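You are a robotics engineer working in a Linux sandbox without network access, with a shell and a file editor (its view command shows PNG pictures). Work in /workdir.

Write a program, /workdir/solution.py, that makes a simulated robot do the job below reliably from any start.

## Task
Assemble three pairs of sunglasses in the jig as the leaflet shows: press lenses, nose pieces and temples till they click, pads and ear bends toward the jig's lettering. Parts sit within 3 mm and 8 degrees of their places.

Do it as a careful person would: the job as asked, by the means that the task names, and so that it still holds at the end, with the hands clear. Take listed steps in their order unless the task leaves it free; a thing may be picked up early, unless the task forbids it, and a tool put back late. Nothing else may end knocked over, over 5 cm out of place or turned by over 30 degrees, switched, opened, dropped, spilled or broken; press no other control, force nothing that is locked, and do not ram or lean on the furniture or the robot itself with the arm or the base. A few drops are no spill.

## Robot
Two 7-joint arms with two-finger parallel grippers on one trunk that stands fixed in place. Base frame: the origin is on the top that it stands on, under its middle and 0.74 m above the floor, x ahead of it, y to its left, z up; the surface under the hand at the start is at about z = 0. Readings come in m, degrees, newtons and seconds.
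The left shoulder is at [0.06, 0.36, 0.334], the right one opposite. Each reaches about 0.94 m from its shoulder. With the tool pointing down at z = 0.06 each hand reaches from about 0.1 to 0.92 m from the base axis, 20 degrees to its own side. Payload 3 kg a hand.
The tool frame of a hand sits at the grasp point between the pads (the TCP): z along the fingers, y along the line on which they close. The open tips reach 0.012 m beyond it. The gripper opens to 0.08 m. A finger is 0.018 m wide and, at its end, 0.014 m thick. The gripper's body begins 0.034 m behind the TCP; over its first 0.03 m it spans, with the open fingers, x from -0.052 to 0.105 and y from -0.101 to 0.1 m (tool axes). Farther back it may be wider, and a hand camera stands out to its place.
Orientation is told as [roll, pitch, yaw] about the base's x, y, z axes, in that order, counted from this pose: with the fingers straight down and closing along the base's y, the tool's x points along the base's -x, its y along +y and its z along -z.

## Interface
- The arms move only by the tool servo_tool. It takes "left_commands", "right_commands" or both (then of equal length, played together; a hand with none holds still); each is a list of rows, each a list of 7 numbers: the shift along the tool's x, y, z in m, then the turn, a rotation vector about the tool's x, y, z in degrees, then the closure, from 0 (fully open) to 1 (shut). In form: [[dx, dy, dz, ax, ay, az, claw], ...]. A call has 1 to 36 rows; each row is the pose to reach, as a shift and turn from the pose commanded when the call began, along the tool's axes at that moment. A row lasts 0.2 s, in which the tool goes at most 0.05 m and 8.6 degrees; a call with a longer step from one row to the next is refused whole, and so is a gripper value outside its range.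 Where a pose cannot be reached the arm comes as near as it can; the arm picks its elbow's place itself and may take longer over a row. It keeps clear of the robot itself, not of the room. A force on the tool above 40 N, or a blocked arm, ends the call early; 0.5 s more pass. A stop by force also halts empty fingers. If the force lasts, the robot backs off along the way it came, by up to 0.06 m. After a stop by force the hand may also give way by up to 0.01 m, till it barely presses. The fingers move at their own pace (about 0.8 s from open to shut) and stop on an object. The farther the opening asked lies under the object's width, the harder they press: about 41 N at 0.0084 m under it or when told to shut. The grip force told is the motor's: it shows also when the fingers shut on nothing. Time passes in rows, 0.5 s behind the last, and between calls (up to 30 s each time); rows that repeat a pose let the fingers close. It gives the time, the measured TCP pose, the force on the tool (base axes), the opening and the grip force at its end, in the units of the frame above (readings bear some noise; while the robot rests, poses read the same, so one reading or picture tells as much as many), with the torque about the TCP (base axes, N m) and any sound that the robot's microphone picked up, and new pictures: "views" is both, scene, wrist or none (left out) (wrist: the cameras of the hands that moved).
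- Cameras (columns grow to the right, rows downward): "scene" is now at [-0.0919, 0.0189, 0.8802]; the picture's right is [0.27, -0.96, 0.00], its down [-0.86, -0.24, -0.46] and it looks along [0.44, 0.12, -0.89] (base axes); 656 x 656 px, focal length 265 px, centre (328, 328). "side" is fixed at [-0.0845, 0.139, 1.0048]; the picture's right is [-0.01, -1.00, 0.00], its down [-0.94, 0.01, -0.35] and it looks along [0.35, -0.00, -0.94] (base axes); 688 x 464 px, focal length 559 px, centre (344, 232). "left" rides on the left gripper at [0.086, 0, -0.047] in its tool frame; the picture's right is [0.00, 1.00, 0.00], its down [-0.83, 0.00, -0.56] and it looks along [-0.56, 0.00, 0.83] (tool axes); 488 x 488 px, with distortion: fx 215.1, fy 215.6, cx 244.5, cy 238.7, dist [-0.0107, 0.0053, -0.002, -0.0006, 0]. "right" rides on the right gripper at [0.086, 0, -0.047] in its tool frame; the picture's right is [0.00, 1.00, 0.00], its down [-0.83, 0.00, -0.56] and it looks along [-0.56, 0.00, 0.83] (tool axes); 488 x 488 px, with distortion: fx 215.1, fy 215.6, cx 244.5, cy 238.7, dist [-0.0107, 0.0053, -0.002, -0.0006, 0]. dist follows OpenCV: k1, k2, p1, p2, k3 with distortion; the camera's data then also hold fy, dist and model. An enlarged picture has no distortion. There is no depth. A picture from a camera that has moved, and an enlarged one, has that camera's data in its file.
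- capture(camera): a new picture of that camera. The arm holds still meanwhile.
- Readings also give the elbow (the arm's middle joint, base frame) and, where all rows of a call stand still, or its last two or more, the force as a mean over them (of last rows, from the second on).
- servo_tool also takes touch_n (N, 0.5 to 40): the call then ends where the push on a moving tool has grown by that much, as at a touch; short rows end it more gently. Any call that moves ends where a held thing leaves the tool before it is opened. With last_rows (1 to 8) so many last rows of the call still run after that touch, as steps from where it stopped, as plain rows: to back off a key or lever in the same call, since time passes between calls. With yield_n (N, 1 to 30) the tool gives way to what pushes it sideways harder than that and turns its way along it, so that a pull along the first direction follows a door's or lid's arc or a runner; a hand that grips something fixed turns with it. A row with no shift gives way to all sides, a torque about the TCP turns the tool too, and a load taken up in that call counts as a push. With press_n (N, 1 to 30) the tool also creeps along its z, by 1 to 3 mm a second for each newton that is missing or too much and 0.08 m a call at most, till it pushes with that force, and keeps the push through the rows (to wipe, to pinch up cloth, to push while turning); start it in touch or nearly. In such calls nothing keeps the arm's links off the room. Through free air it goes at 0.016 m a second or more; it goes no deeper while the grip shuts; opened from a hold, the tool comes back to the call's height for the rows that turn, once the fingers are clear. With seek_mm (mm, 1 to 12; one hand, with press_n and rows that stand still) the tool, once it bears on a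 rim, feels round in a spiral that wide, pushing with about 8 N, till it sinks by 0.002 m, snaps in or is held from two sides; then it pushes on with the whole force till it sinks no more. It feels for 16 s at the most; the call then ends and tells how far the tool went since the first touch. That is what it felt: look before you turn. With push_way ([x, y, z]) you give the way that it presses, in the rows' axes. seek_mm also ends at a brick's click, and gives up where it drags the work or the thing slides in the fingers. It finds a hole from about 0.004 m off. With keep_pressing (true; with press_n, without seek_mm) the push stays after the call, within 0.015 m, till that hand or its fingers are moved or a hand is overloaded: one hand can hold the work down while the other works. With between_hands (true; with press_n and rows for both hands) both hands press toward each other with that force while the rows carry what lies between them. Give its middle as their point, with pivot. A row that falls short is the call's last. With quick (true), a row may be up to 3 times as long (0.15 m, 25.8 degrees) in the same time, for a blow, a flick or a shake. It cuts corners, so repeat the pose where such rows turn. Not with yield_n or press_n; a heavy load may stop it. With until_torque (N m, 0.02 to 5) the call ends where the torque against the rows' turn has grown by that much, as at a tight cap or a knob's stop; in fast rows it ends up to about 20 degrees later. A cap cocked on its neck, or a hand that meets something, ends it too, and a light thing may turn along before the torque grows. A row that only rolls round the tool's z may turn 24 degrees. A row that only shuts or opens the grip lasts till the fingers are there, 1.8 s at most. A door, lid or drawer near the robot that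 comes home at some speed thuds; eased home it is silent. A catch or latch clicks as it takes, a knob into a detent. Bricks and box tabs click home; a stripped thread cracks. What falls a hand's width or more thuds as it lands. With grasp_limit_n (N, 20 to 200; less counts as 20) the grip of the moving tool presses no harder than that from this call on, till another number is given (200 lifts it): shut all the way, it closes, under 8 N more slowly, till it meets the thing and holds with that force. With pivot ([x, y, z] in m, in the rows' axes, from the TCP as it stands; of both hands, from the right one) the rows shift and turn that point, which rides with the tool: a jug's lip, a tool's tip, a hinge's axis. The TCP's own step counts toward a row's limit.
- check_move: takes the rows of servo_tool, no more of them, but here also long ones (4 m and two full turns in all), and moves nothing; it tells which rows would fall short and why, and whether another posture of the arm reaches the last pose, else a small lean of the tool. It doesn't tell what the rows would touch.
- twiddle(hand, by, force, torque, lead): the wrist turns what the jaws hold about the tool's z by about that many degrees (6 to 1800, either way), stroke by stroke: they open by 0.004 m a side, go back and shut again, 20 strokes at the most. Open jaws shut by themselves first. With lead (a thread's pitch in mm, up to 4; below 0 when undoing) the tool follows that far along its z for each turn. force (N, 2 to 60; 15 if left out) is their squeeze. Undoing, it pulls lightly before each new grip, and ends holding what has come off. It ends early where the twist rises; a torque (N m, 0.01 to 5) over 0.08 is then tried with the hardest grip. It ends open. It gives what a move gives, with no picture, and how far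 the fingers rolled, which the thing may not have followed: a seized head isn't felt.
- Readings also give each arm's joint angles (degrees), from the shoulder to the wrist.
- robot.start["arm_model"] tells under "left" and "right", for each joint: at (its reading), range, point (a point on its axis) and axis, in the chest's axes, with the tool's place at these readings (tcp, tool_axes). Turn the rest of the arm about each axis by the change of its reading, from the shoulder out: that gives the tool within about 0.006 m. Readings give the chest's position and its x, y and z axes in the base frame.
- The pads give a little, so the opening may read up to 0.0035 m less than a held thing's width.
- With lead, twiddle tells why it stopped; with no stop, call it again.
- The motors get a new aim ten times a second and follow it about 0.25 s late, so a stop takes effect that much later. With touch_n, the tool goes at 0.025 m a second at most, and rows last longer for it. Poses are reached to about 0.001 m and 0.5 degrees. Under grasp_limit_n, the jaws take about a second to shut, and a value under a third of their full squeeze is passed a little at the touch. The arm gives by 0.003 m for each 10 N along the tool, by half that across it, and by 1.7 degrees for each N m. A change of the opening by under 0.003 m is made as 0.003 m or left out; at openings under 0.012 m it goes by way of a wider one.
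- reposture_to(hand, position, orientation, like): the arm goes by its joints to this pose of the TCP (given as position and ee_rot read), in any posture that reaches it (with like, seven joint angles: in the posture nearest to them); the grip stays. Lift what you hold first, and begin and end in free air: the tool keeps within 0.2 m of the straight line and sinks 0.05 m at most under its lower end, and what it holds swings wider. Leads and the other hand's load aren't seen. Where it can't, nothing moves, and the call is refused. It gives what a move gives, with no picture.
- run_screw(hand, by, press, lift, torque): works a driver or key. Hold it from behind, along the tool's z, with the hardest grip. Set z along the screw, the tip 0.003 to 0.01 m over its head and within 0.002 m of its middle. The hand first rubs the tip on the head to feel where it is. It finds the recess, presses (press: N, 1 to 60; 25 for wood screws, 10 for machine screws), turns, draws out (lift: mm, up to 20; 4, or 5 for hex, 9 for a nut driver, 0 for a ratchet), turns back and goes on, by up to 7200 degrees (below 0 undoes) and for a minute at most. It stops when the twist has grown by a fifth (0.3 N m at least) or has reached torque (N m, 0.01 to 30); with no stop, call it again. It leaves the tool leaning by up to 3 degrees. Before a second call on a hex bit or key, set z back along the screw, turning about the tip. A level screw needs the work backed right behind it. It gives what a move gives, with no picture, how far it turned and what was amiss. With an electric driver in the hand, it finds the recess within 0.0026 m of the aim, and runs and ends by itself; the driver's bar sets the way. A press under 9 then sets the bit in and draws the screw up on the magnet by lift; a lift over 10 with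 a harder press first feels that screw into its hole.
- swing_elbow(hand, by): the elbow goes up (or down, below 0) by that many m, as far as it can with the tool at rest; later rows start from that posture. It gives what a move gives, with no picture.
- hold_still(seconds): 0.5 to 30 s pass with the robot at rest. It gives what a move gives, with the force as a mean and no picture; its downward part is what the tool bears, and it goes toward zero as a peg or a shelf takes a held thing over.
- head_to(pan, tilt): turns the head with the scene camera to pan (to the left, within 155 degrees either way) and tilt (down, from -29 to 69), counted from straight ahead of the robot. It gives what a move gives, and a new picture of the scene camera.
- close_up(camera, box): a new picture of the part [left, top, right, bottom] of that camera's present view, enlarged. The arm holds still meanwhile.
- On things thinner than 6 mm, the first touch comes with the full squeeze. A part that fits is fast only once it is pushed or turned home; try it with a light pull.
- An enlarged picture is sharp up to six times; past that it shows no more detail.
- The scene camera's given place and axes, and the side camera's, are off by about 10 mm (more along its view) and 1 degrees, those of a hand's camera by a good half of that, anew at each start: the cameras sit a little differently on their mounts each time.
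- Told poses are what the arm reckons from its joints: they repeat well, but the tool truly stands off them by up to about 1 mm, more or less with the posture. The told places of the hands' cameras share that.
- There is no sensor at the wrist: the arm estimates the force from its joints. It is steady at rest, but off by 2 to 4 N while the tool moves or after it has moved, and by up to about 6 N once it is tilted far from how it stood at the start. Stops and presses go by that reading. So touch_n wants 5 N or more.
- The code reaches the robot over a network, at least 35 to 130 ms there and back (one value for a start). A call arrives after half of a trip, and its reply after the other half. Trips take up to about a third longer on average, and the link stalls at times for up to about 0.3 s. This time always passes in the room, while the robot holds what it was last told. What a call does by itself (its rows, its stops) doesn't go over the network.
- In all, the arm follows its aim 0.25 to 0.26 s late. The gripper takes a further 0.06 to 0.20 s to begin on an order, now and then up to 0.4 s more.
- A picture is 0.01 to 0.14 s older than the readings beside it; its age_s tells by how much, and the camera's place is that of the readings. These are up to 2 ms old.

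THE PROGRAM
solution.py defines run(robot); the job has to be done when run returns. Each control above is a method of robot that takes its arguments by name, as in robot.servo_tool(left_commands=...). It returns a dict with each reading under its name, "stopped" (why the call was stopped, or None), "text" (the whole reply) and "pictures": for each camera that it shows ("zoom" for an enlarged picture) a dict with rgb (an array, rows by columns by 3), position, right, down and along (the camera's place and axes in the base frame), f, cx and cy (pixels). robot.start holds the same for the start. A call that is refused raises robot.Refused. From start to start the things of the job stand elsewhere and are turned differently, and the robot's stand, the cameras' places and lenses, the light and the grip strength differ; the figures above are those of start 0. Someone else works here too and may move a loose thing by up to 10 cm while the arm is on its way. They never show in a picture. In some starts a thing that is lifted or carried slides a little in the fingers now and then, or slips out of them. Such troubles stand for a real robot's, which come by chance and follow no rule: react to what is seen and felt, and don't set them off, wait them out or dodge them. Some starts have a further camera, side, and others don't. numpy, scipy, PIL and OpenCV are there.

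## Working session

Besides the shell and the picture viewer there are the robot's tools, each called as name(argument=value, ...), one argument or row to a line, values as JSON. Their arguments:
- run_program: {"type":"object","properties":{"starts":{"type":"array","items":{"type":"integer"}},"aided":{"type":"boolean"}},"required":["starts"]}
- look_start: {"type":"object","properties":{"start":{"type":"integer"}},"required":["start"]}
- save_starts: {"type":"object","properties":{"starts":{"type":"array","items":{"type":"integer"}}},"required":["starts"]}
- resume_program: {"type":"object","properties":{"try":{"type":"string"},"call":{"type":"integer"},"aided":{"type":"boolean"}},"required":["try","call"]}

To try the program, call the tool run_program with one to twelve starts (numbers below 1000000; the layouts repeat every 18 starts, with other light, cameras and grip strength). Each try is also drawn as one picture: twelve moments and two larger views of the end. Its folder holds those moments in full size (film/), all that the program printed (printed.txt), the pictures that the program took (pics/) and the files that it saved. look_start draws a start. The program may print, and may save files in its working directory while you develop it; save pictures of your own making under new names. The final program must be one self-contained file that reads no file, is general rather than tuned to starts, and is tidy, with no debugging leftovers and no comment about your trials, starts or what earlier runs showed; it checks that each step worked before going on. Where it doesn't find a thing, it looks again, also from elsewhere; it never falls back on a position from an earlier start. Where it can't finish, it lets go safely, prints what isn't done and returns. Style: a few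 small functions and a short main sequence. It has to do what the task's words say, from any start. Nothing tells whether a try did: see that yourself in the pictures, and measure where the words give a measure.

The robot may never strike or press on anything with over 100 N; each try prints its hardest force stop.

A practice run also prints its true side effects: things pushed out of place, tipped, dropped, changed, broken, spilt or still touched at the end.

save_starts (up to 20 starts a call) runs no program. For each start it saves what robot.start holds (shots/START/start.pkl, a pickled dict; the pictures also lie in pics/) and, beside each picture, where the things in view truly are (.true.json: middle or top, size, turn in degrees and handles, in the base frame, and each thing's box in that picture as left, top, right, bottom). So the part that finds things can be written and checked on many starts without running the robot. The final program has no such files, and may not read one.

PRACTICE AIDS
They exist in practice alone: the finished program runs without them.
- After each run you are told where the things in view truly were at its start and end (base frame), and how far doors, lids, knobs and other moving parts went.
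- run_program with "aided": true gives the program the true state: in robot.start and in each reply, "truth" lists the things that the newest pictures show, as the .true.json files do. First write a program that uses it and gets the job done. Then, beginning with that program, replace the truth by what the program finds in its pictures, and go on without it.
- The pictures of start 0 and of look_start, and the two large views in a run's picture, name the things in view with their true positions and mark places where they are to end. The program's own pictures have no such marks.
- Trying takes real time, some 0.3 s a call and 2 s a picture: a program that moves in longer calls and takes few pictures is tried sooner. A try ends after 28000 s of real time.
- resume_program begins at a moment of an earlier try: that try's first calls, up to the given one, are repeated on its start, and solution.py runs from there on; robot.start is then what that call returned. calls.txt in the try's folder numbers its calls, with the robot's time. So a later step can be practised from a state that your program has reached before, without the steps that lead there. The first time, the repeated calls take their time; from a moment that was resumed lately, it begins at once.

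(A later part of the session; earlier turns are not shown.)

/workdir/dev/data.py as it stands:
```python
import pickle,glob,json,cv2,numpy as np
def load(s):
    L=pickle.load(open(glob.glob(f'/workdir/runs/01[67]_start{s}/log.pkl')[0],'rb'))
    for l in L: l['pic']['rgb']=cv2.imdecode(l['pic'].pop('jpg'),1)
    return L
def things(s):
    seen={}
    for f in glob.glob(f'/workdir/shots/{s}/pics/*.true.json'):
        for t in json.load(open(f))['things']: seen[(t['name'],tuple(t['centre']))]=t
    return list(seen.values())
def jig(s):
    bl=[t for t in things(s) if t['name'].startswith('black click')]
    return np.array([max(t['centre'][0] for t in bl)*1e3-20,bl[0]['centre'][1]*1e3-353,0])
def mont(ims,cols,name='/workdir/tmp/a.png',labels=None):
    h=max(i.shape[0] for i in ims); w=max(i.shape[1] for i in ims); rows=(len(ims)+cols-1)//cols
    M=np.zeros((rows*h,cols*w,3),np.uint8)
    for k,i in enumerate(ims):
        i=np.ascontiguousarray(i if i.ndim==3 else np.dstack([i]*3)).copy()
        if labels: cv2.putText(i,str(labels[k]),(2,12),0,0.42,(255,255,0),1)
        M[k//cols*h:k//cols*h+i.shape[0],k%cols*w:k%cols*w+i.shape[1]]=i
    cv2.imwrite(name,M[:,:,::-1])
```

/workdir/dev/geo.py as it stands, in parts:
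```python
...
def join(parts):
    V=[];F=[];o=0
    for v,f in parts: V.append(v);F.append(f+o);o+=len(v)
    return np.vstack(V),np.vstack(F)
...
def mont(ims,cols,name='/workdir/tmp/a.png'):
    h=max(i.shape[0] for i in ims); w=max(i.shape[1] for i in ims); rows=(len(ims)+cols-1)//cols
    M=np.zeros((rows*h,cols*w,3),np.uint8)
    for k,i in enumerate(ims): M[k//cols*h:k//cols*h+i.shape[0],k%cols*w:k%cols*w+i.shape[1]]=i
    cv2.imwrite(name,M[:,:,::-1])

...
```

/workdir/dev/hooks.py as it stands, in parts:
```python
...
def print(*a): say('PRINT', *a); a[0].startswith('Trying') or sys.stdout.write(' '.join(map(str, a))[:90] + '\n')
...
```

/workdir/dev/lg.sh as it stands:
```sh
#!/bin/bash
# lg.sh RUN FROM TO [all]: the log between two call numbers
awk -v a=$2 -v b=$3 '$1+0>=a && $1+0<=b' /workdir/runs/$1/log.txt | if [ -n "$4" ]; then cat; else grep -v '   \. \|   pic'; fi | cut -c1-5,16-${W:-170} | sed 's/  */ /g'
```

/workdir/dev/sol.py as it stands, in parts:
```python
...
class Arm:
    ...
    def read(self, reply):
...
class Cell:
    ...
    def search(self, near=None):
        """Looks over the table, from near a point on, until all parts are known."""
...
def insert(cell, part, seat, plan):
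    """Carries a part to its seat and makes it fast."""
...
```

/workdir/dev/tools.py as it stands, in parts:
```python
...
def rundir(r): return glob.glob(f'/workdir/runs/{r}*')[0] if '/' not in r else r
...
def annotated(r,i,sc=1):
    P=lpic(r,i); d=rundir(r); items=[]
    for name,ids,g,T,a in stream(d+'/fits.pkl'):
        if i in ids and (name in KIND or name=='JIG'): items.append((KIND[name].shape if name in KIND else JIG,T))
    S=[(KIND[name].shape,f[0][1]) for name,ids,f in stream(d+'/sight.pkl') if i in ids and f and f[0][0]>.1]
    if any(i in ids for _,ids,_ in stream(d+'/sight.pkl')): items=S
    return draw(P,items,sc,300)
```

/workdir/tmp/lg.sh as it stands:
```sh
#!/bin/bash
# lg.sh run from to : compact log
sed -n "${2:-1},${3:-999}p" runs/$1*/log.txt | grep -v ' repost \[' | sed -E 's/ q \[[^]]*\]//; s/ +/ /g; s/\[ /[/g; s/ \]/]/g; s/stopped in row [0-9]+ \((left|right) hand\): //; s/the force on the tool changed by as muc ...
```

View /workdir/tmp/a.png

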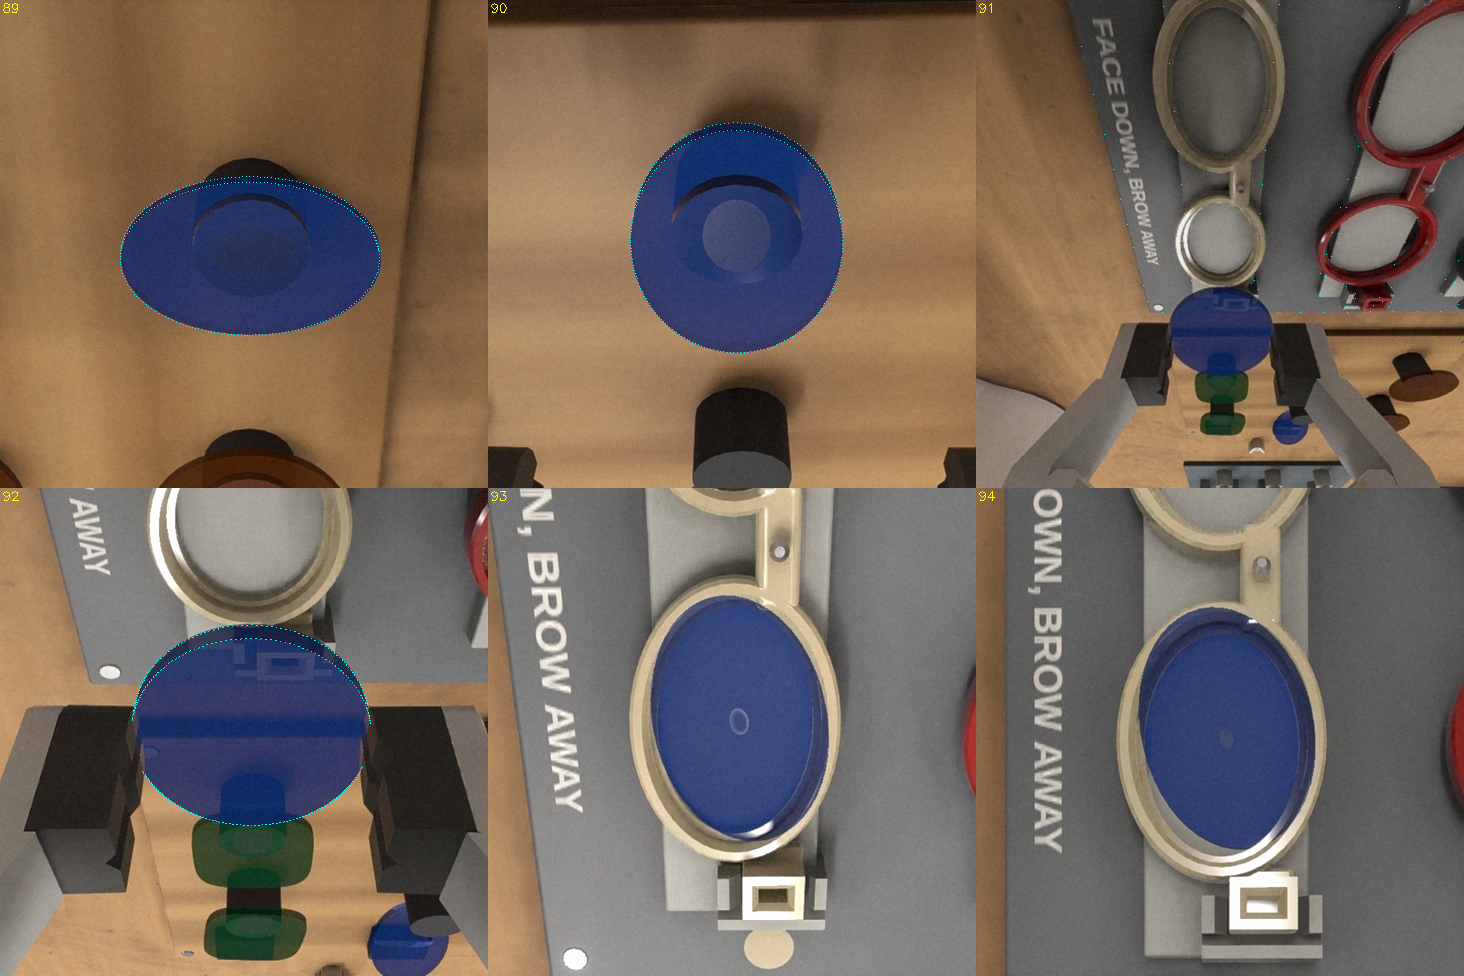

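```bash
cd /workdir && cat > tmp/st1.py <<'E'
import re,glob,sys
for r in sys.argv[2:]:
  for f in sorted(glob.glob(f'/workdir/runs/{r}*/log.txt')):
    L=open(f).read().split('\n'); o=[]
    for i,l in enumerate(L):
        if 'GAP' in l and sys.argv[1] in l:
            g=l.split()[-1]; zs=[]; s=''
            for m in L[i+1:i+25]:
                if 'WORK' in m or 'GAP' in m: break
                if 'press_n' in m or (zs and '. servo' in m):
                    z=re.search(r'\[\s*(\S+)\s+(\S+)\s+(\S+)\]',m); F=re.search(r'F \[\s*(\S+)\s+(\S+)\s+(\S+)\]',m); zs.append(float(z[3]))
                    if 'snap' in m: s='%d'%len(zs); break
                if 'PRESSED' in m: s='X'; break
            if zs: o.append('%s%s@%.1f:%s'%(l.split()[4][:2],g,zs[0],s))
    print(f.split('/')[-2],' '.join(o))
E
python tmp/st1.py lens 024 025; python tmp/st1.py nose 024 025;  python tmp/st1.py temple 024 025
```

```text
024_start18 bl4.3@31.2:4 bl2.9@-90.0:4 br3.9@31.4:6 br4.0@31.3:4 gr4.3@31.2:4
024_start19 bl3.7@31.3:4 bl4.6@31.3:3 br4.1@30.4:1 br4.5@31.4:3 gr4.1@30.2:1 gr2.5@31.5:4
024_start20 bl4.3@30.9:4 bl3.5@30.9:2 br3.3@30.9:3 br3.4@-90.0:3 gr3.6@30.7:2 gr3.0@30.8:4
024_start21 bl4.6@30.2:1 bl4.0@30.3:1 br3.9@31.3:3 br3.9@31.3:3 gr4.5@31.3:4 gr3.7@31.1:3
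024_start22 bl4.4@31.4:3 bl4.6@31.5:4 br4.5@31.6:4 br4.3@31.6:2 gr4.8@32.4:X gr3.9@31.5:4
024_start23 
024_start24 bl4.1@31.9:4 bl3.8@31.6:3 br4.2@30.7:1 br4.6@31.7:4
024_start25 
024_start28 bl5.1@31.4:3 br5.1@30.3:1 br4.8@31.5:2 gr5.0@31.2:2 gr5.0@31.3:3
024_start29 
024_start34 
024_start35 bl4.6@31.3:2 bl4.4@31.1:3 br3.5@31.2:2 br3.4@31.2:3 gr4.0@31.2:4 gr5.2@31.4:4
025_start12 bl4.9@31.3:3 bl4.2@31.4:4 br4.1@89.0:1 br3.3@90.0:3 gr3.5@31.3:3 gr4.9@31.5:3
025_start14 bl4.3@-90.0:3 bl3.9@-90.0:3 br4.0@31.4:3 br3.8@-90.0:2 gr4.1@33.8:X
025_start23 bl3.2@31.5:4 bl4.2@30.4:1 br4.7@31.3:2 br4.6@31.3:3 gr4.2@31.5:2
025_start24 bl4.5@31.3:4 bl4.3@31.5:4 br4.2@30.8:1 br4.0@31.6:4 gr4.1@31.9:2 gr4.7@31.7:4
025_start25 bl4.1@31.2:3 bl4.2@30.5:1 br4.5@31.4:4 br4.0@31.4:2 gr3.6@31.3:4 gr3.8@31.4:4
025_start26 bl4.4@33.6:X
025_start27 bl4.8@-89.0:1 bl5.0@30.8:4 br5.3@29.8:1 br3.8@30.9:2 gr4.4@31.3:X
025_start29 bl3.7@31.9:3
025_start31 bl3.8@31.1:3 bl4.2@1.0:4 br4.2@31.2:5 br4.0@34.6:X
025_start33 bl4.0@31.4:4 bl5.3@89.0:3 br3.6@-89.0:3 br4.4@31.1:2 gr4.9@29.9:1
025_start34 bl5.3@31.2:3 br4.5@30.2:1 br4.8@31.5:3 gr3.6@31.4:3 gr4.4@31.2:3
025_start35 bl3.7@30.6:3 bl3.8@30.7:3 br4.1@31.2:3 br3.9@30.6:2 gr3.9@30.4:4 gr5.0@30.5:4
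024_start18 
024_start19 no2.5@42.6:4 no2.3@42.7:2 no1.3@42.7:3
024_start20 no0.7@41.3:1 no0.7@42.3:2
024_start21 no1.7@41.5:1 no1.4@42.3:4 no2.3@42.4:3
024_start22 no1.7@42.8:4 no2.2@42.4:3 no1.9@41.6:1
024_start23 
024_start24 
024_start25 
024_start28 
024_start29 
024_start34 
024_start35 no1.6@41.5:1 no0.0@41.2:X no1.6@42.6:3 no-0.3@41.4:X no0.2@41.2:X no0.3@41.3:X
025_start12 no1.2@42.1:3 no1.9@42.2:2 no1.4@41.1:1
025_start14 
025_start23 
025_start24 no0.7@42.6:5 no1.5@42.2:1 no2.0@42.8:4
025_start25 no1.8@42.3:3 no1.6@42.3:2 no2.3@42.4:3
025_start26 
025_start27 
025_start29 
025_start31 
025_start33 
025_start34 
025_start35 no0.3@41.1:X no1.3@41.6:3 no0.6@41.5:4 no0.8@42.3:2
024_start18 
024_start19 cr1.3@131.9:1 re0.7@131.8:1 re0.4@132.3:2 bl3.4@131.6:1 bl0.5@131.1:1
024_start20 
024_start21 cr-1.1@131.2:1 cr0.8@137.8:1 re2.8@131.3:1 bl3.8@131.6:1 bl1.4@137.3:1
024_start22 cr0.4@130.9:1 cr1.2@131.1:1 re1.0@132.1:2 re0.3@131.6:1 bl1.0@136.7:1
024_start23 
024_start24 
024_start25 
024_start28 
024_start29 
024_start34 
024_start35 
025_start12 cr0.7@132.1:1 re0.7@130.5:1 re0.7@148.9:1 bl-1.4@136.8:1 bl0.8@138.7:2
025_start14 
025_start23 
025_start24 cr0.7@130.5:1 re0.3@131.6:1 re1.6@132.3:1 bl-0.0@132.3:1
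025_start25 cr1.4@132.4:2 cr0.9@132.6:2 re0.5@131.3:1 re0.3@131.3:1 bl1.1@180.0:1 bl0.1@137.9:1
025_start26 
025_start27 
025_start29 
025_start31 
025_start33 
025_start34 
025_start35 cr0.3@131.7:1 cr0.6@137.7:1 re1.0@131.9:2 re0.2@180.0:1 bl0.8@132.5:2 bl0.4@137.2:1
```

```bash
cd /workdir && for s in 14 27 31; do W=140 dev/lg.sh 025_start$s $(( $(tail -1 runs/025_start$s/log.txt | awk '{print $1}') - 26 )) 9999 all | grep -v "repos\|pic \|^$" | sed 's/STOP.*/STOP/; s/servo//' | cut -c1-130 | head -24; echo; done; python - <<'E'
import sys; sys.path.insert(0,'/workdir/dev')
from tools import *
import os
ims=[]
for s in (14,27,31):
    r=f'025_start{s}'; ids=sorted(int(f[:-4]) for f in os.listdir(rundir(r)+'/p'))[-4:]
    ims+=[annotated(r,i,.9) for i in ids]
mont(ims,4)
E
```

```text
 393 .  l {'touch_n': 8} [ 293.9 -215.5 53.3] [ 0 0 -96] F [ 1 -3 -1] w50.5 
 394 .  l {'touch_n': 6} [ 293.8 -215.2 35.2] [ 0 0 -96] F [ 2 -3 -2] w50.5 
 395 .  l {'grasp_limit_n': 22} [ 293.9 -215.2 35.2] [ 0 0 -96] F [ 2 -3 -2] w36.7 
 396 .  l [ 293.6 -215.3 75.3] [ 0 0 -96] F [ 2 -2 -3] w36.7 
 398 fit JIG [100] [-0.2 -0.1 -0.2][-0. -0. -0.2] d [-0.2 -0.1 -0.2 -0. -0. -0.2] sup 0.26
 399 fit green lens [101] [ 70.9 -33.6 61. ][-0.4 0.2 -0.2] d [-1. -1.4 1.1 -0.6 0.2 -0.2] sup 0.84
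 399 fit green lens [101] [ 70.9 -33.3 60.3][-2.8 0.3 -0.1] d [-0.9 -1.1 0.4 -3. 0.3 -0.1] sup 0.72
 399 HOLD green lens [ 1.3 0.9 1.1 -0.2 0.6 -0.2]
 400 .  l [438.1 -11.8 73.6] [ 0 1 -90] F [ 2 -3 -1] w36.7 
 401 .  l {'touch_n': 8} [438.2 -11.7 43.1] [ 0 1 -90] F [ 1 -2 -1] w36.7 
 402 .  l {'touch_n': 6} [438.1 -12.1 31.1] [ 0 1 -90] F [ 2 -2 -2] w36.7 STOP
 402 GAP green lens 4.1
 403 .  l [438.2 -11.3 30.4] [ 0 1 -90] F [ 2 -1 -2] w49.8 
 404 .  l [437.6 -11.1 72.5] [ 0 1 -90] F [ 1 -4 -1] w49.8 
 406 .  l [437.3 -12.3 75.2] [ 0 0 -90] F [ 2 -3 -2] w0.0 
 407 .  l [437.3 -12.3 75.3] [ 0 0 -90] F [ 2 -3 -2] w0.0 
 408 .  l {'touch_n': 8} [437.7 -12.6 46.8] [ 0 0 -90] F [ 3 -3 -1] w0.0 
 409 .  l {'touch_n': 6} [437.5 -13.1 34. ] [ 0 0 -90] F [ 3 -2 -1] w0.0 STOP
 410 .  l {'press_n': 12} [437.6 -13.2 33.8] [ 0 0 -90] F [-2 2 13] w0.0 
 411 .  l {'press_n': 18} [437.6 -13.4 34.5] [ 0 0 -90] F [ 4 -4 -1] w0.0 STOP
 412 .  l [437.4 -13.2 75.3] [ 0 0 -90] F [ 3 -2 -2] w0.0 
 412 PRESSED green lens False
 419 Traceback (most recent call last):
 419 END

 392 fit JIG [97] [-0.2 -1.7 0.4][ 0.1 -0.1 -0. ] d [-0.2 -1.7 0.4 0.1 -0.1 -0. ] sup 0.43
 393 fit green lens [98] [ 72. -32.4 60.5][-0.1 -0.2 0.1] d [-0.2 0.5 -0. -0.2 -0.2 -0. ] sup 0.79
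 393 fit green lens [98] [ 72. -32.3 60.7][ 0. -0.3 0.1] d [-0.2 0.7 0.1 -0.1 -0.3 -0.1] sup 0.80
 393 HOLD green lens [-0.5 0.2 0. 0.2 0.2 -0. ]
 394 .  l [ 386.5 -115. 70.6] [ 0 0 -90] F [ 0 0 -1] w37.0 
 395 .  l {'touch_n': 8} [ 386.4 -114.9 42. ] [ 0 0 -90] F [ 1 1 -1] w37.0 
 396 .  l {'touch_n': 6} [ 386.3 -115.5 30.8] [ 0 0 -90] F [ 0 2 -2] w37.0 STOP
 396 GAP green lens 4.4
 397 .  l [ 386.3 -115.5 30.8] [ 0 0 -90] F [ 0 2 -3] w50.0 
 398 .  l [ 386.3 -115.3 71.1] [ 0 0 -90] F [-1 1 -1] w50.0 
 400 .  l [ 386.4 -113.7 73.7] [ 0 0 -90] F [ 0 1 -1] w0.0 
 401 .  l [ 386.4 -113.7 73.8] [ 0 0 -90] F [ 0 1 -1] w0.0 
 402 .  l {'touch_n': 8} [ 386.4 -113.3 44.8] [ 0 0 -90] F [ 0 2 -1] w0.0 
 403 .  l {'touch_n': 6} [ 386.1 -113. 31.5] [ 0 0 -90] F [1 1 0] w0.0 STOP
 404 .  l {'press_n': 12} [ 386.2 -113.1 31.3] [ 0 0 -90] F [-3 6 12] w0.0 
 405 .  l {'press_n': 18} [ 386.3 -113.1 31.3] [ 0 0 -90] F [-4 8 17] w0.0 
 406 .  l {'press_n': 24} [ 386.3 -113.1 31.2] [ 0 0 -90] F [-6 11 24] w0.0 
 407 .  l {'press_n': 30} [ 386.3 -113.1 31.1] [ 0 0 -90] F [-8 14 30] w0.0 
 408 .  l [ 386.3 -113.1 31.1] [ 0 0 -90] F [-9 15 33] w0.0 
 409 .  l [ 386.5 -113.6 31.5] [ 0 -1 -90] F [0 1 3] w0.4 STOP
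 410 .  l [ 385.9 -112.8 72.7] [ 0 0 -90] F [ 0 1 -1] w0.0 
 410 PRESSED green lens False
 418 Traceback (most recent call last):
 418 END

 691 .  l {'touch_n': 6} [324.2 38.3 18.6] [ 0 0 10] F [ 0 -2 -1] w56.8 STOP
 692 .  l {'grasp_limit_n': 22} [324.2 38.4 18.6] [ 0 0 10] F [ 0 -2 -1] w43.7 
 693 .  l [324. 38.5 58.3] [ 0 0 10] F [ 1 -2 -1] w43.7 
 696 fit JIG [200] [0.2 0.9 0.1][ 0. 0.1 -0.2] d [ 0.2 0.9 0.1 0. 0.1 -0.2] sup 0.55
 697 fit brown lens [201] [ 1. 34.1 59. ][-2.9 -0. -1.9] d [ 0.9 0.8 -0.3 -2.8 0.1 -1.9] sup 0.70
 697 fit brown lens [201] [ 1. 34.3 59.2][-2.7 0.2 1.1] d [ 0.9 1. -0.1 -2.6 0.3 1.1] sup 0.69
 697 HOLD brown lens [-1.4 -0.9 -0.2 -0.1 2.8 -1.9]
 698 .  l [364.7 251.2 71.8] [ 0 3 -88] F [ 1 0 -1] w43.7 
 699 .  l {'touch_n': 8} [365.3 251.8 44.4] [ 0 3 -88] F [ 0 -2 -1] w43.7 
 700 .  l {'touch_n': 6} [364.9 252. 32.1] [ 0 3 -88] F [ 1 -1 1] w43.7 STOP
 700 GAP brown lens 4.0
 701 .  l [364.9 252. 32. ] [ 0 3 -88] F [ 1 -1 0] w56.6 
 702 .  l [364.9 251.9 71.4] [ 0 3 -88] F [ 0 0 -1] w56.6 
 704 .  l [365.4 252.7 74.4] [ 0 0 -88] F [ 0 -1 -1] w0.0 
 705 .  l [365.5 252.7 74.5] [ 0 0 -88] F [ 0 -1 -1] w0.0 
 706 .  l {'touch_n': 8} [365.9 252.8 45.8] [ 0 0 -88] F [ 0 -1 0] w0.0 
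 707 .  l {'touch_n': 6} [366.1 252.5 31.9] [ 0 0 -88] F [ 1 -1 -1] w0.0 STOP
 708 .  l {'press_n': 12} [363. 253. 34.6] [ -1 0 -88] F [-5 1 -2] w0.0 STOP
 709 .  l [364.8 252.5 32.7] [ 0 0 -88] F [ 2 -2 -1] w0.0 STOP
 710 .  l [364.3 252.7 73.5] [ 0 0 -88] F [ 1 -1 -1] w0.0 
 710 PRESSED brown lens False
 717 Traceback (most recent call last):
 717 END
```

View /workdir/tmp/a.png

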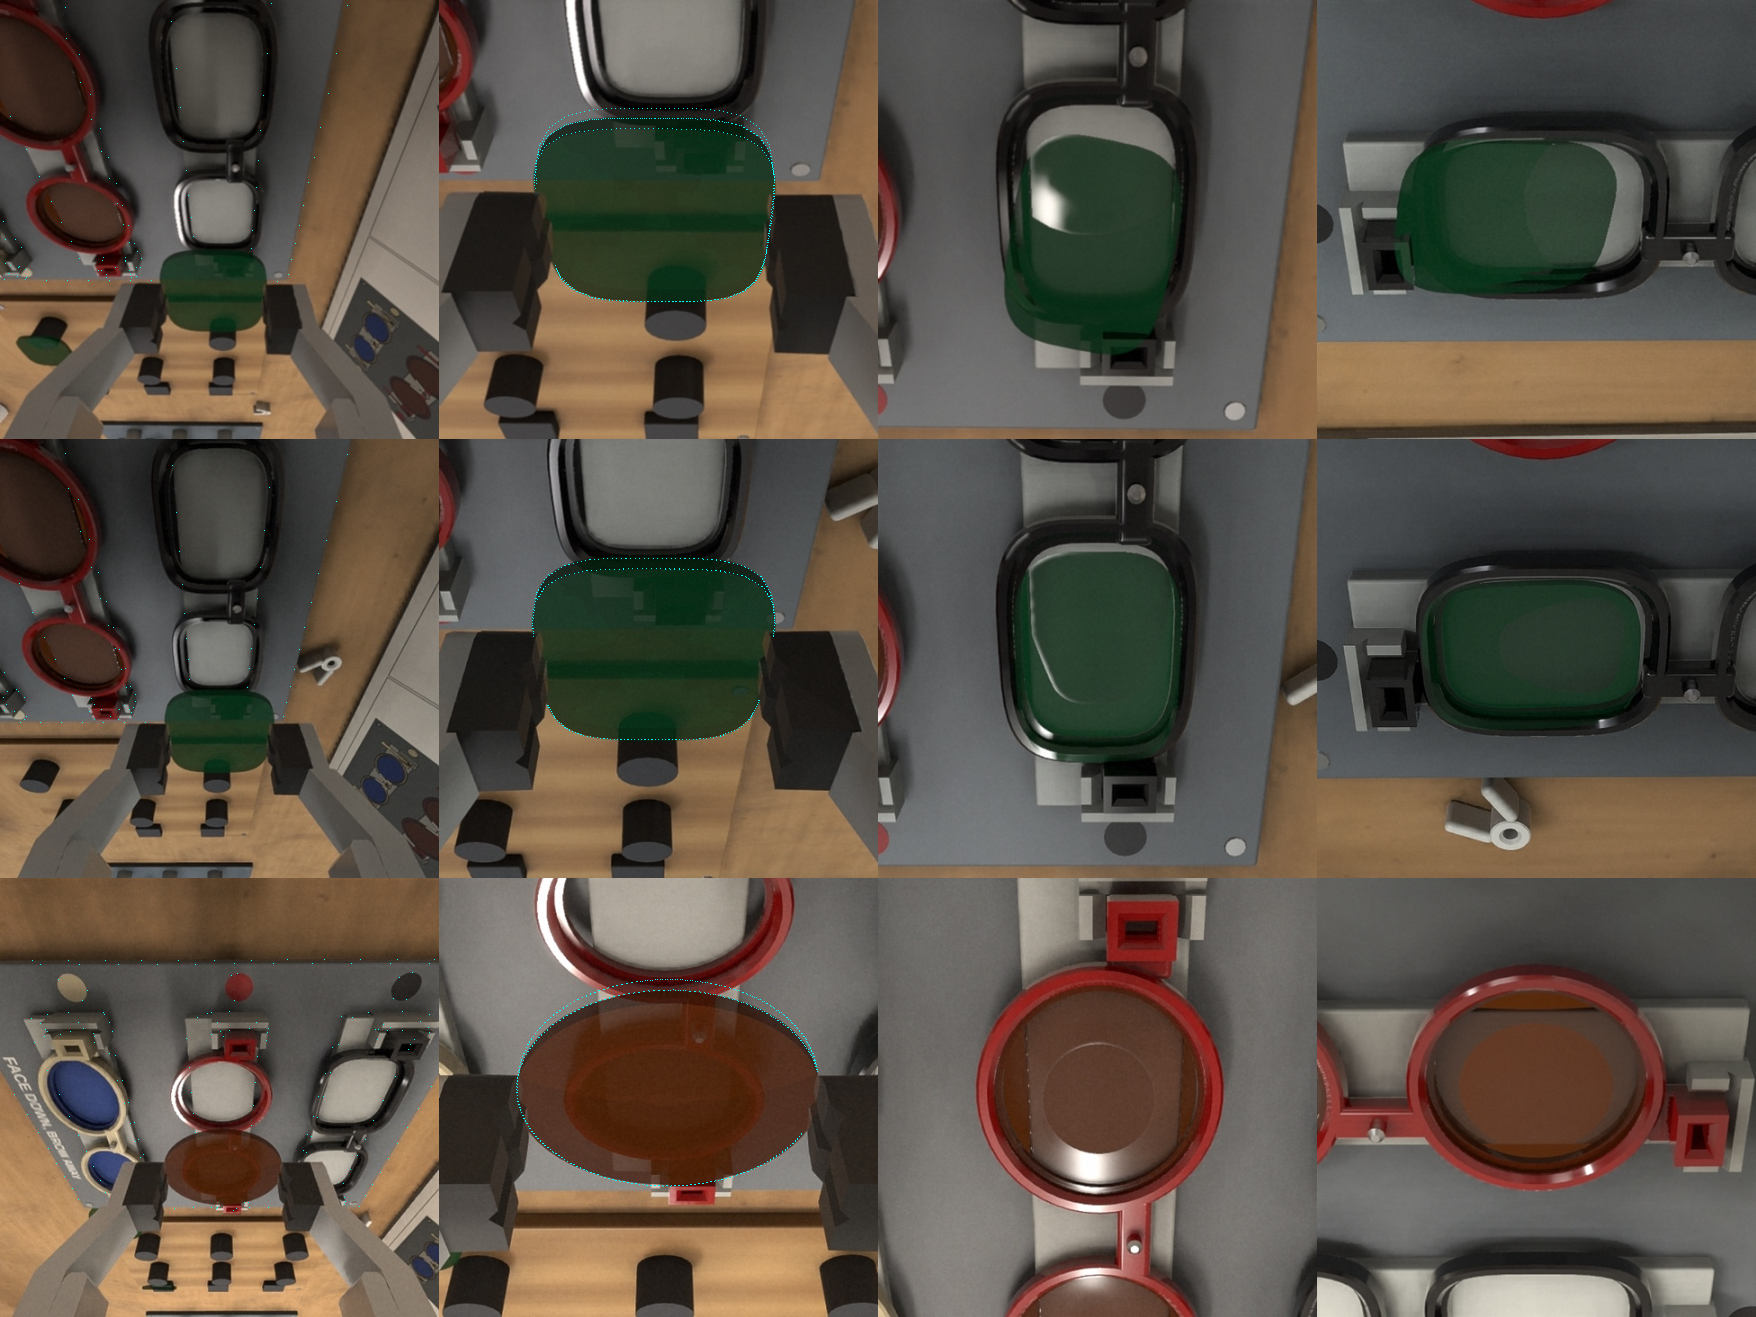

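```bash
cd /workdir; ls; wc -l src/*.py
```

```text
build.sh
dev
pics
runs
shots
solution.py
src
start0
tmp
   81 src/10_geometry.py
  167 src/20_shapes.py
  233 src/30_vision.py
  169 src/40_parts.py
  211 src/50_arm.py
  148 src/60_plan.py
  204 src/70_cell.py
  337 src/80_job.py
 1550 total
```

```bash
cd /workdir; cat src/10_geometry.py src/20_shapes.py
```

```text
"""Assemble three pairs of sunglasses in the jig.

Lengths are in mm, angles in degrees, and poses are 4x4 matrices in the base frame.
"""
from collections import Counter, namedtuple
from contextlib import suppress
from dataclasses import dataclass
from functools import cache
from itertools import islice, product
from operator import itemgetter

import cv2
import numpy as np
from scipy import fft
from scipy.optimize import least_squares
from scipy.spatial import ConvexHull, KDTree
from scipy.spatial.transform import Rotation

inv, norm, first = np.linalg.inv, np.linalg.norm, itemgetter(0)
rng = np.random.default_rng(0)


# ---------------------------------------------------------------- poses

def frame(place=(0, 0, 0), axes=np.eye(3)):
    pose = np.zeros(np.shape(place)[:-1] + (4, 4))
    pose[..., :3, :3], pose[..., :3, 3], pose[..., 3, 3] = axes, place, 1
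    return pose


def shift(x=0, y=0, z=0):
    return frame((x, y, z))


def turn(axes, *angles):
    return frame(axes=Rotation.from_euler(axes, np.squeeze(angles), degrees=True).as_matrix())


def turns(axis, angles):
    return np.array([turn(axis, angle) for angle in angles])


def twist(pose):
    """A pose as six numbers: its shift and its rotation vector."""
    angles = Rotation.from_matrix(pose[..., :3, :3]).as_rotvec(degrees=True)
    return np.concatenate([pose[..., :3, 3], angles], -1)


def untwist(six):
    six = np.array(six, float)
    return frame(six[..., :3], Rotation.from_rotvec(six[..., 3:], degrees=True).as_matrix())


def apply(pose, points):
    return np.atleast_2d(points) @ np.swapaxes(pose[..., :3, :3], -1, -2) + pose[..., None, :3, 3]


def unit(vectors):
    return vectors / (norm(vectors, axis=-1, keepdims=True) + 1e-12)


def place(pose):
    return pose[..., :3, 3]


def angle(a, b):
    return np.degrees(np.arccos(np.clip(unit(a) @ unit(b), -1, 1)))


def lowest(poses, points):
    return (poses[..., 2, :3] @ points.T).min(-1) + poses[..., 2, 3]


def level(pose, height):
    """A pose with its tilt taken out, at a height."""
    return shift(*place(pose)[:2], height) @ turn('z', np.degrees(np.arctan2(pose[1, 0], pose[0, 0])))


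UP, DOWN = np.array([0, 0, 1]), turn('y', 180)


# ---------------------------------------------------------------- shapes

def rectangle(x, y, z, half_x, half_y):
    return np.array([(x + i * half_x, y + j * half_y, z) for i, j in ((-1, -1), (1, -1), (1, 1), (-1, 1))])


def oval(x, y, z, half_x, half_y, power=2, offset=0, count=40):
    """A superellipse, moved outward by an offset."""
    angles = np.arange(count) * 2 * np.pi / count
    ray = np.c_[np.cos(angles), np.sin(angles)]
    rim = ray / norm(ray, power, axis=1)[:, None] * (half_x, half_y)
    outward = unit(np.sign(ray) * np.abs(ray) ** (power - 1) / (half_x, half_y))
    return np.c_[rim + offset * outward + (x, y), np.full(count, z)]


def solid(rings):
    """Closes a stack of rings at both ends. A list of rings that ends as it began is closed already."""
    rings = np.array(rings, float)
    caps = np.broadcast_to(rings.mean(1, keepdims=True), rings.shape)
    return np.concatenate([caps[:1], rings, caps[-1:]])


def box(x0, x1, y0, y1, z0, z1):
    return solid([rectangle((x0 + x1) / 2, (y0 + y1) / 2, z, abs(x1 - x0) / 2, abs(y1 - y0) / 2) for z in (z0, z1)])


def lathe(x, y, profile, count=20):
    return [oval(x, y, z, radius, radius, count=count) for radius, z in profile]


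class Shape:
    """The surface of a rigid thing, made of stacks of rings."""

    def __init__(self, *stacks):
        quads, edges = [], []
        for stack in map(np.array, stacks):
            a, d = stack[:-1], stack[1:]
            b, c = np.roll(a, -1, 1), np.roll(d, -1, 1)
            normal = unit(np.cross(c - a, d - b))
            quads.append(np.stack([a, b, c, d, normal], 2).reshape(-1, 5, 3))
            for end, axis in ((b, 0), (d, 1)):
                edges.append(np.stack([a, end, normal, np.roll(normal, 1, axis)], 2).reshape(-1, 4, 3))
        self.quads, self.edges = np.vstack(quads), np.vstack(edges)
        triangles = np.vstack([self.quads[:, [0, 1, 2]], self.quads[:, [0, 2, 3]]])
        areas = norm(np.cross(triangles[:, 1] - triangles[:, 0], triangles[:, 2] - triangles[:, 0]), axis=1) / 2
        self.triangles = triangles[areas > 1e-6]
        corners = self.quads[:, 0]
        self.middle = (corners.min(0) + corners.max(0)) / 2
        self.radius = norm(corners - self.middle, axis=1).max()

    def cloud(self, step):
        """Points about a step apart on the surface."""
        points = []
        for a, b, c, d, _ in self.quads:
            u = np.linspace(0, 1, int(max(norm(b - a), norm(c - d)) / step) + 2)[:, None, None]
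            v = np.linspace(0, 1, int(max(norm(d - a), norm(c - b)) / step) + 2)[:, None]
            points.append(((a + (b - a) * u) * (1 - v) + (d + (c - d) * u) * v).reshape(-1, 3))
        points = np.vstack(points)
        return points[np.unique(np.round(points / step), axis=0, return_index=True)[1]]

    def hides(self, points, eye):
        """Tells which points lie behind this shape as seen from the eye."""
        rays = self.triangles - eye
        rays = rays[np.linalg.det(rays) < -1e-6]
        sight = points - eye
        weights = inv(rays.transpose(0, 2, 1)).astype(np.float32) @ sight.T.astype(np.float32)
        return ((weights.min(1) > -1e-6) & (weights.sum(1) > 1 + 0.2 / norm(sight, axis=1))).any(0)

    def outline(self, eye, count):
        """Points on the creases and contours that the eye sees, and the edges' directions there."""
        start, end, left, right = self.edges.transpose(1, 0, 2)
        facing = [((eye - start) * normal).sum(1) > 0 for normal in (left, right)]
        seen = (facing[0] != facing[1]) | (facing[0] & ((left * right).sum(1) < 0.8))
        start, along = start[seen], (end - start)[seen]
        lengths = np.r_[0, np.cumsum(norm(along, axis=1))]
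        marks = (np.arange(count) + 0.5) / count * lengths[-1]
        k = np.searchsorted(lengths, marks) - 1
        points = start[k] + unit(along[k]) * (marks - lengths[k])[:, None]
        seen = ~self.hides(points, eye)
        return points[seen], unit(along[k])[seen]

    def skin(self, eye, count):
        """Points on the faces that the eye sees, evenly spread over its view."""
        views = np.maximum(-np.linalg.det(self.triangles - eye), 0)
        k = np.searchsorted(np.cumsum(views), (np.arange(count) + 0.5) / count * views.sum())
        points = (self.triangles[k] * rng.dirichlet((2, 2, 2), count)[:, :, None]).sum(1)
        return points[~self.hides(points, eye)]


def front_shape(lens):
    """Face down on z = 0, brow toward +x."""
    rim = [(3.2, 0), (4, 1.1), (4, 5.5), (3.3, 6.4), (1.5, 6.4), (.3, 4.7), (.3, 2.6), (-1.3, 2.6), (-1.3, 0), (3.2, 0)]
    socket = [(0, 6.5, 5), (12.4, 6.5, 5), (12.4, 4.55, 3.05), (10.9, 3.15, 1.65), (3, 3.15, 1.65)]
    return Shape(*[[oval(0, y, z, *lens, offset) for offset, z in rim] for y in (-33, 33)],
                 *[solid([rectangle(8, y, *level) for level in socket]) for y in (-66.5, 66.5)],
                 box(4, 12, -12, 12, 1.5, 5.4), solid(lathe(8, 0, [(1.8, 4), (1.8, 9.8), (.9, 10.8)], 12)))


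def lens_shape(lens):
    """The lower side of its edge on z = 0, bulging downward."""
    half_x, half_y, power = lens
    levels = [(.5, -1.5), (1, 0), (1, 2), (.5, .5)]
    return Shape(solid([oval(0, 0, z, half_x * size, half_y * size, power) for size, z in levels]))


def nose_shape():
    """The middle of its hub at the origin, pads toward -x."""
    hub = lathe(0, 0, [(5.5, -4.8), (5.5, 4.8), (3.2, 4.8), (2, 3.6), (2, -3.6), (3.2, -4.8), (5.5, -4.8)])
    pad = [(-4.8, .6), (-4.2, 0), (4.2, 0), (4.8, .6)]
    return Shape(hub, *[apply(turn('z', -17.6 * side),
                              solid([oval(-10.2, 3.6 * side, z, 7.1 - cut, 1.72 - cut, 8, 0, 16) for z, cut in pad]))
                        for side in (-1, 1)])


def temple_shape():
    """Upright, its shoulder at the origin, the ear bend toward -x."""
    shaft = [(0, 0, 4.8), (0, 24, 4.8), (0, 60, 3.45), (0, 88, 3), (-4, 101, 3.4), (-12.5, 116, 4.6),
             (-25, 133, 5.4), (-30, 138.2, 2.6)]
    return Shape(solid([rectangle(x, 0, z, half, 2) for x, z, half in shaft]), box(-5.2, 5.2, -2.3, 2.3, 3.2, 6.4),
                 solid([rectangle(0, 0, z, 3 - cut, 1.5 - cut) for z, cut in ((-6.6, .8), (-5.6, 0), (0, 0))]))


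def finger_solids(opening):
    """Both fingers in the tool frame: pad, backing and shank."""
    tip = [(-5.5, 8.8), (8.7, 8.8), (10.6, 7.9), (12, 5.5)]
    sections = [[(z, half, inner, outer) for z, half in tip] for inner, outer in ((0, 9.5), (9.5, 14.5))]
    sections.append([(-37, 10.5, 17.8, 27), (-24, 10, 17.8, 26.7), (-5.5, 8.8, 8.4, 15.7)])
    return [solid([rectangle(0, side * (opening + inner + outer) / 2, z, half, (outer - inner) / 2)
                   for z, half, inner, outer in section]) for section in sections for side in (-1, 1)]


def jig_solids():
    """The jig's plate with its three nests, its lettering toward -x."""
    solids = [box(-117.4, 117.4, -97.4, 97.4, 0, 8)]
    for row in ROWS.values():
        solids.append(box(row - 16, row + 18, -76, 76, 8, 13))
        for side in (-1, 1):
            end = shift(row + 8) @ turn('z', 90 - 90 * side)
            walls = [[rectangle(0, 77 - half, z, 12, half) for z, half in ((8, 2.6), (17.4, 2.6), (20.4, 1.35))]]
            walls += [[rectangle(x * (12 - half), 68.2, z, half, 3.8) for z, half in ((8, 2.6), (17.4, 2.6), (20.4, 1.3))]
                      for x in (-1, 1)]
            solids += [apply(end, solid(rings)) for rings in walls + [lathe(0, 88, [(6, 8), (6, 8.5)])]]
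    return solids


def tray_solids():
    """The trays and the temple rack beside the jig."""
    solids = [box(-111.5, 111.5, 130, 269, 0, 6), box(-111.5, 111.5, -323, -128, 0, 6), box(-123, 123, 313, 356, 0, 6)]
    for row in ROWS.values():
        solids += [box(row - 11, row + 11, 134, 266, 6, 18), box(row - 13, row + 13, -306, -282, 6, 12)]
        solids += [solid(lathe(row, y, [(11, 6), (11, 22)])) for y in (-160, -232)]
    return solids


ROWS = {'cream': -72, 'red': 0, 'black': 72}
LENSES = {'cream': (17, 24, 2), 'red': (22.5, 22.5, 2), 'black': (19, 24, 3.9)}
RACK = [shift(x, 335, 12.5) @ turn('z', -90) @ turn('y', -3) for x in range(-100, 101, 40)]
JIG = Shape(*jig_solids())
NESTS = Shape(*[box(row - 10, row + 12, -55, 55, 12.9, 13) for row in ROWS.values()])
HOLDERS = Shape(*[box(x - 7, x + 7, 325, 345, 6, 32) for x in place(np.array(RACK))[:, 0]])
STATION = Shape(*jig_solids(), *tray_solids())
SHEET = Shape(solid([rectangle(0, 0, 0, 1, 215), rectangle(152, 0, 264, 1, 215)]))
LEAFLET = Shape(solid([rectangle(86, 0, 0, 87, 220), rectangle(163, 0, 268, 10, 220)]))
SURROUNDINGS = Shape(box(-140, 130, -700, -445, 0, 8), box(-115, 115, -700, -465, 0, 170),
                     box(130, 370, -900, -500, 0, 275), box(365, 366, -900, 610, 0, 1000),
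                     box(-700, 365, 610, 611, 0, 1000))
```

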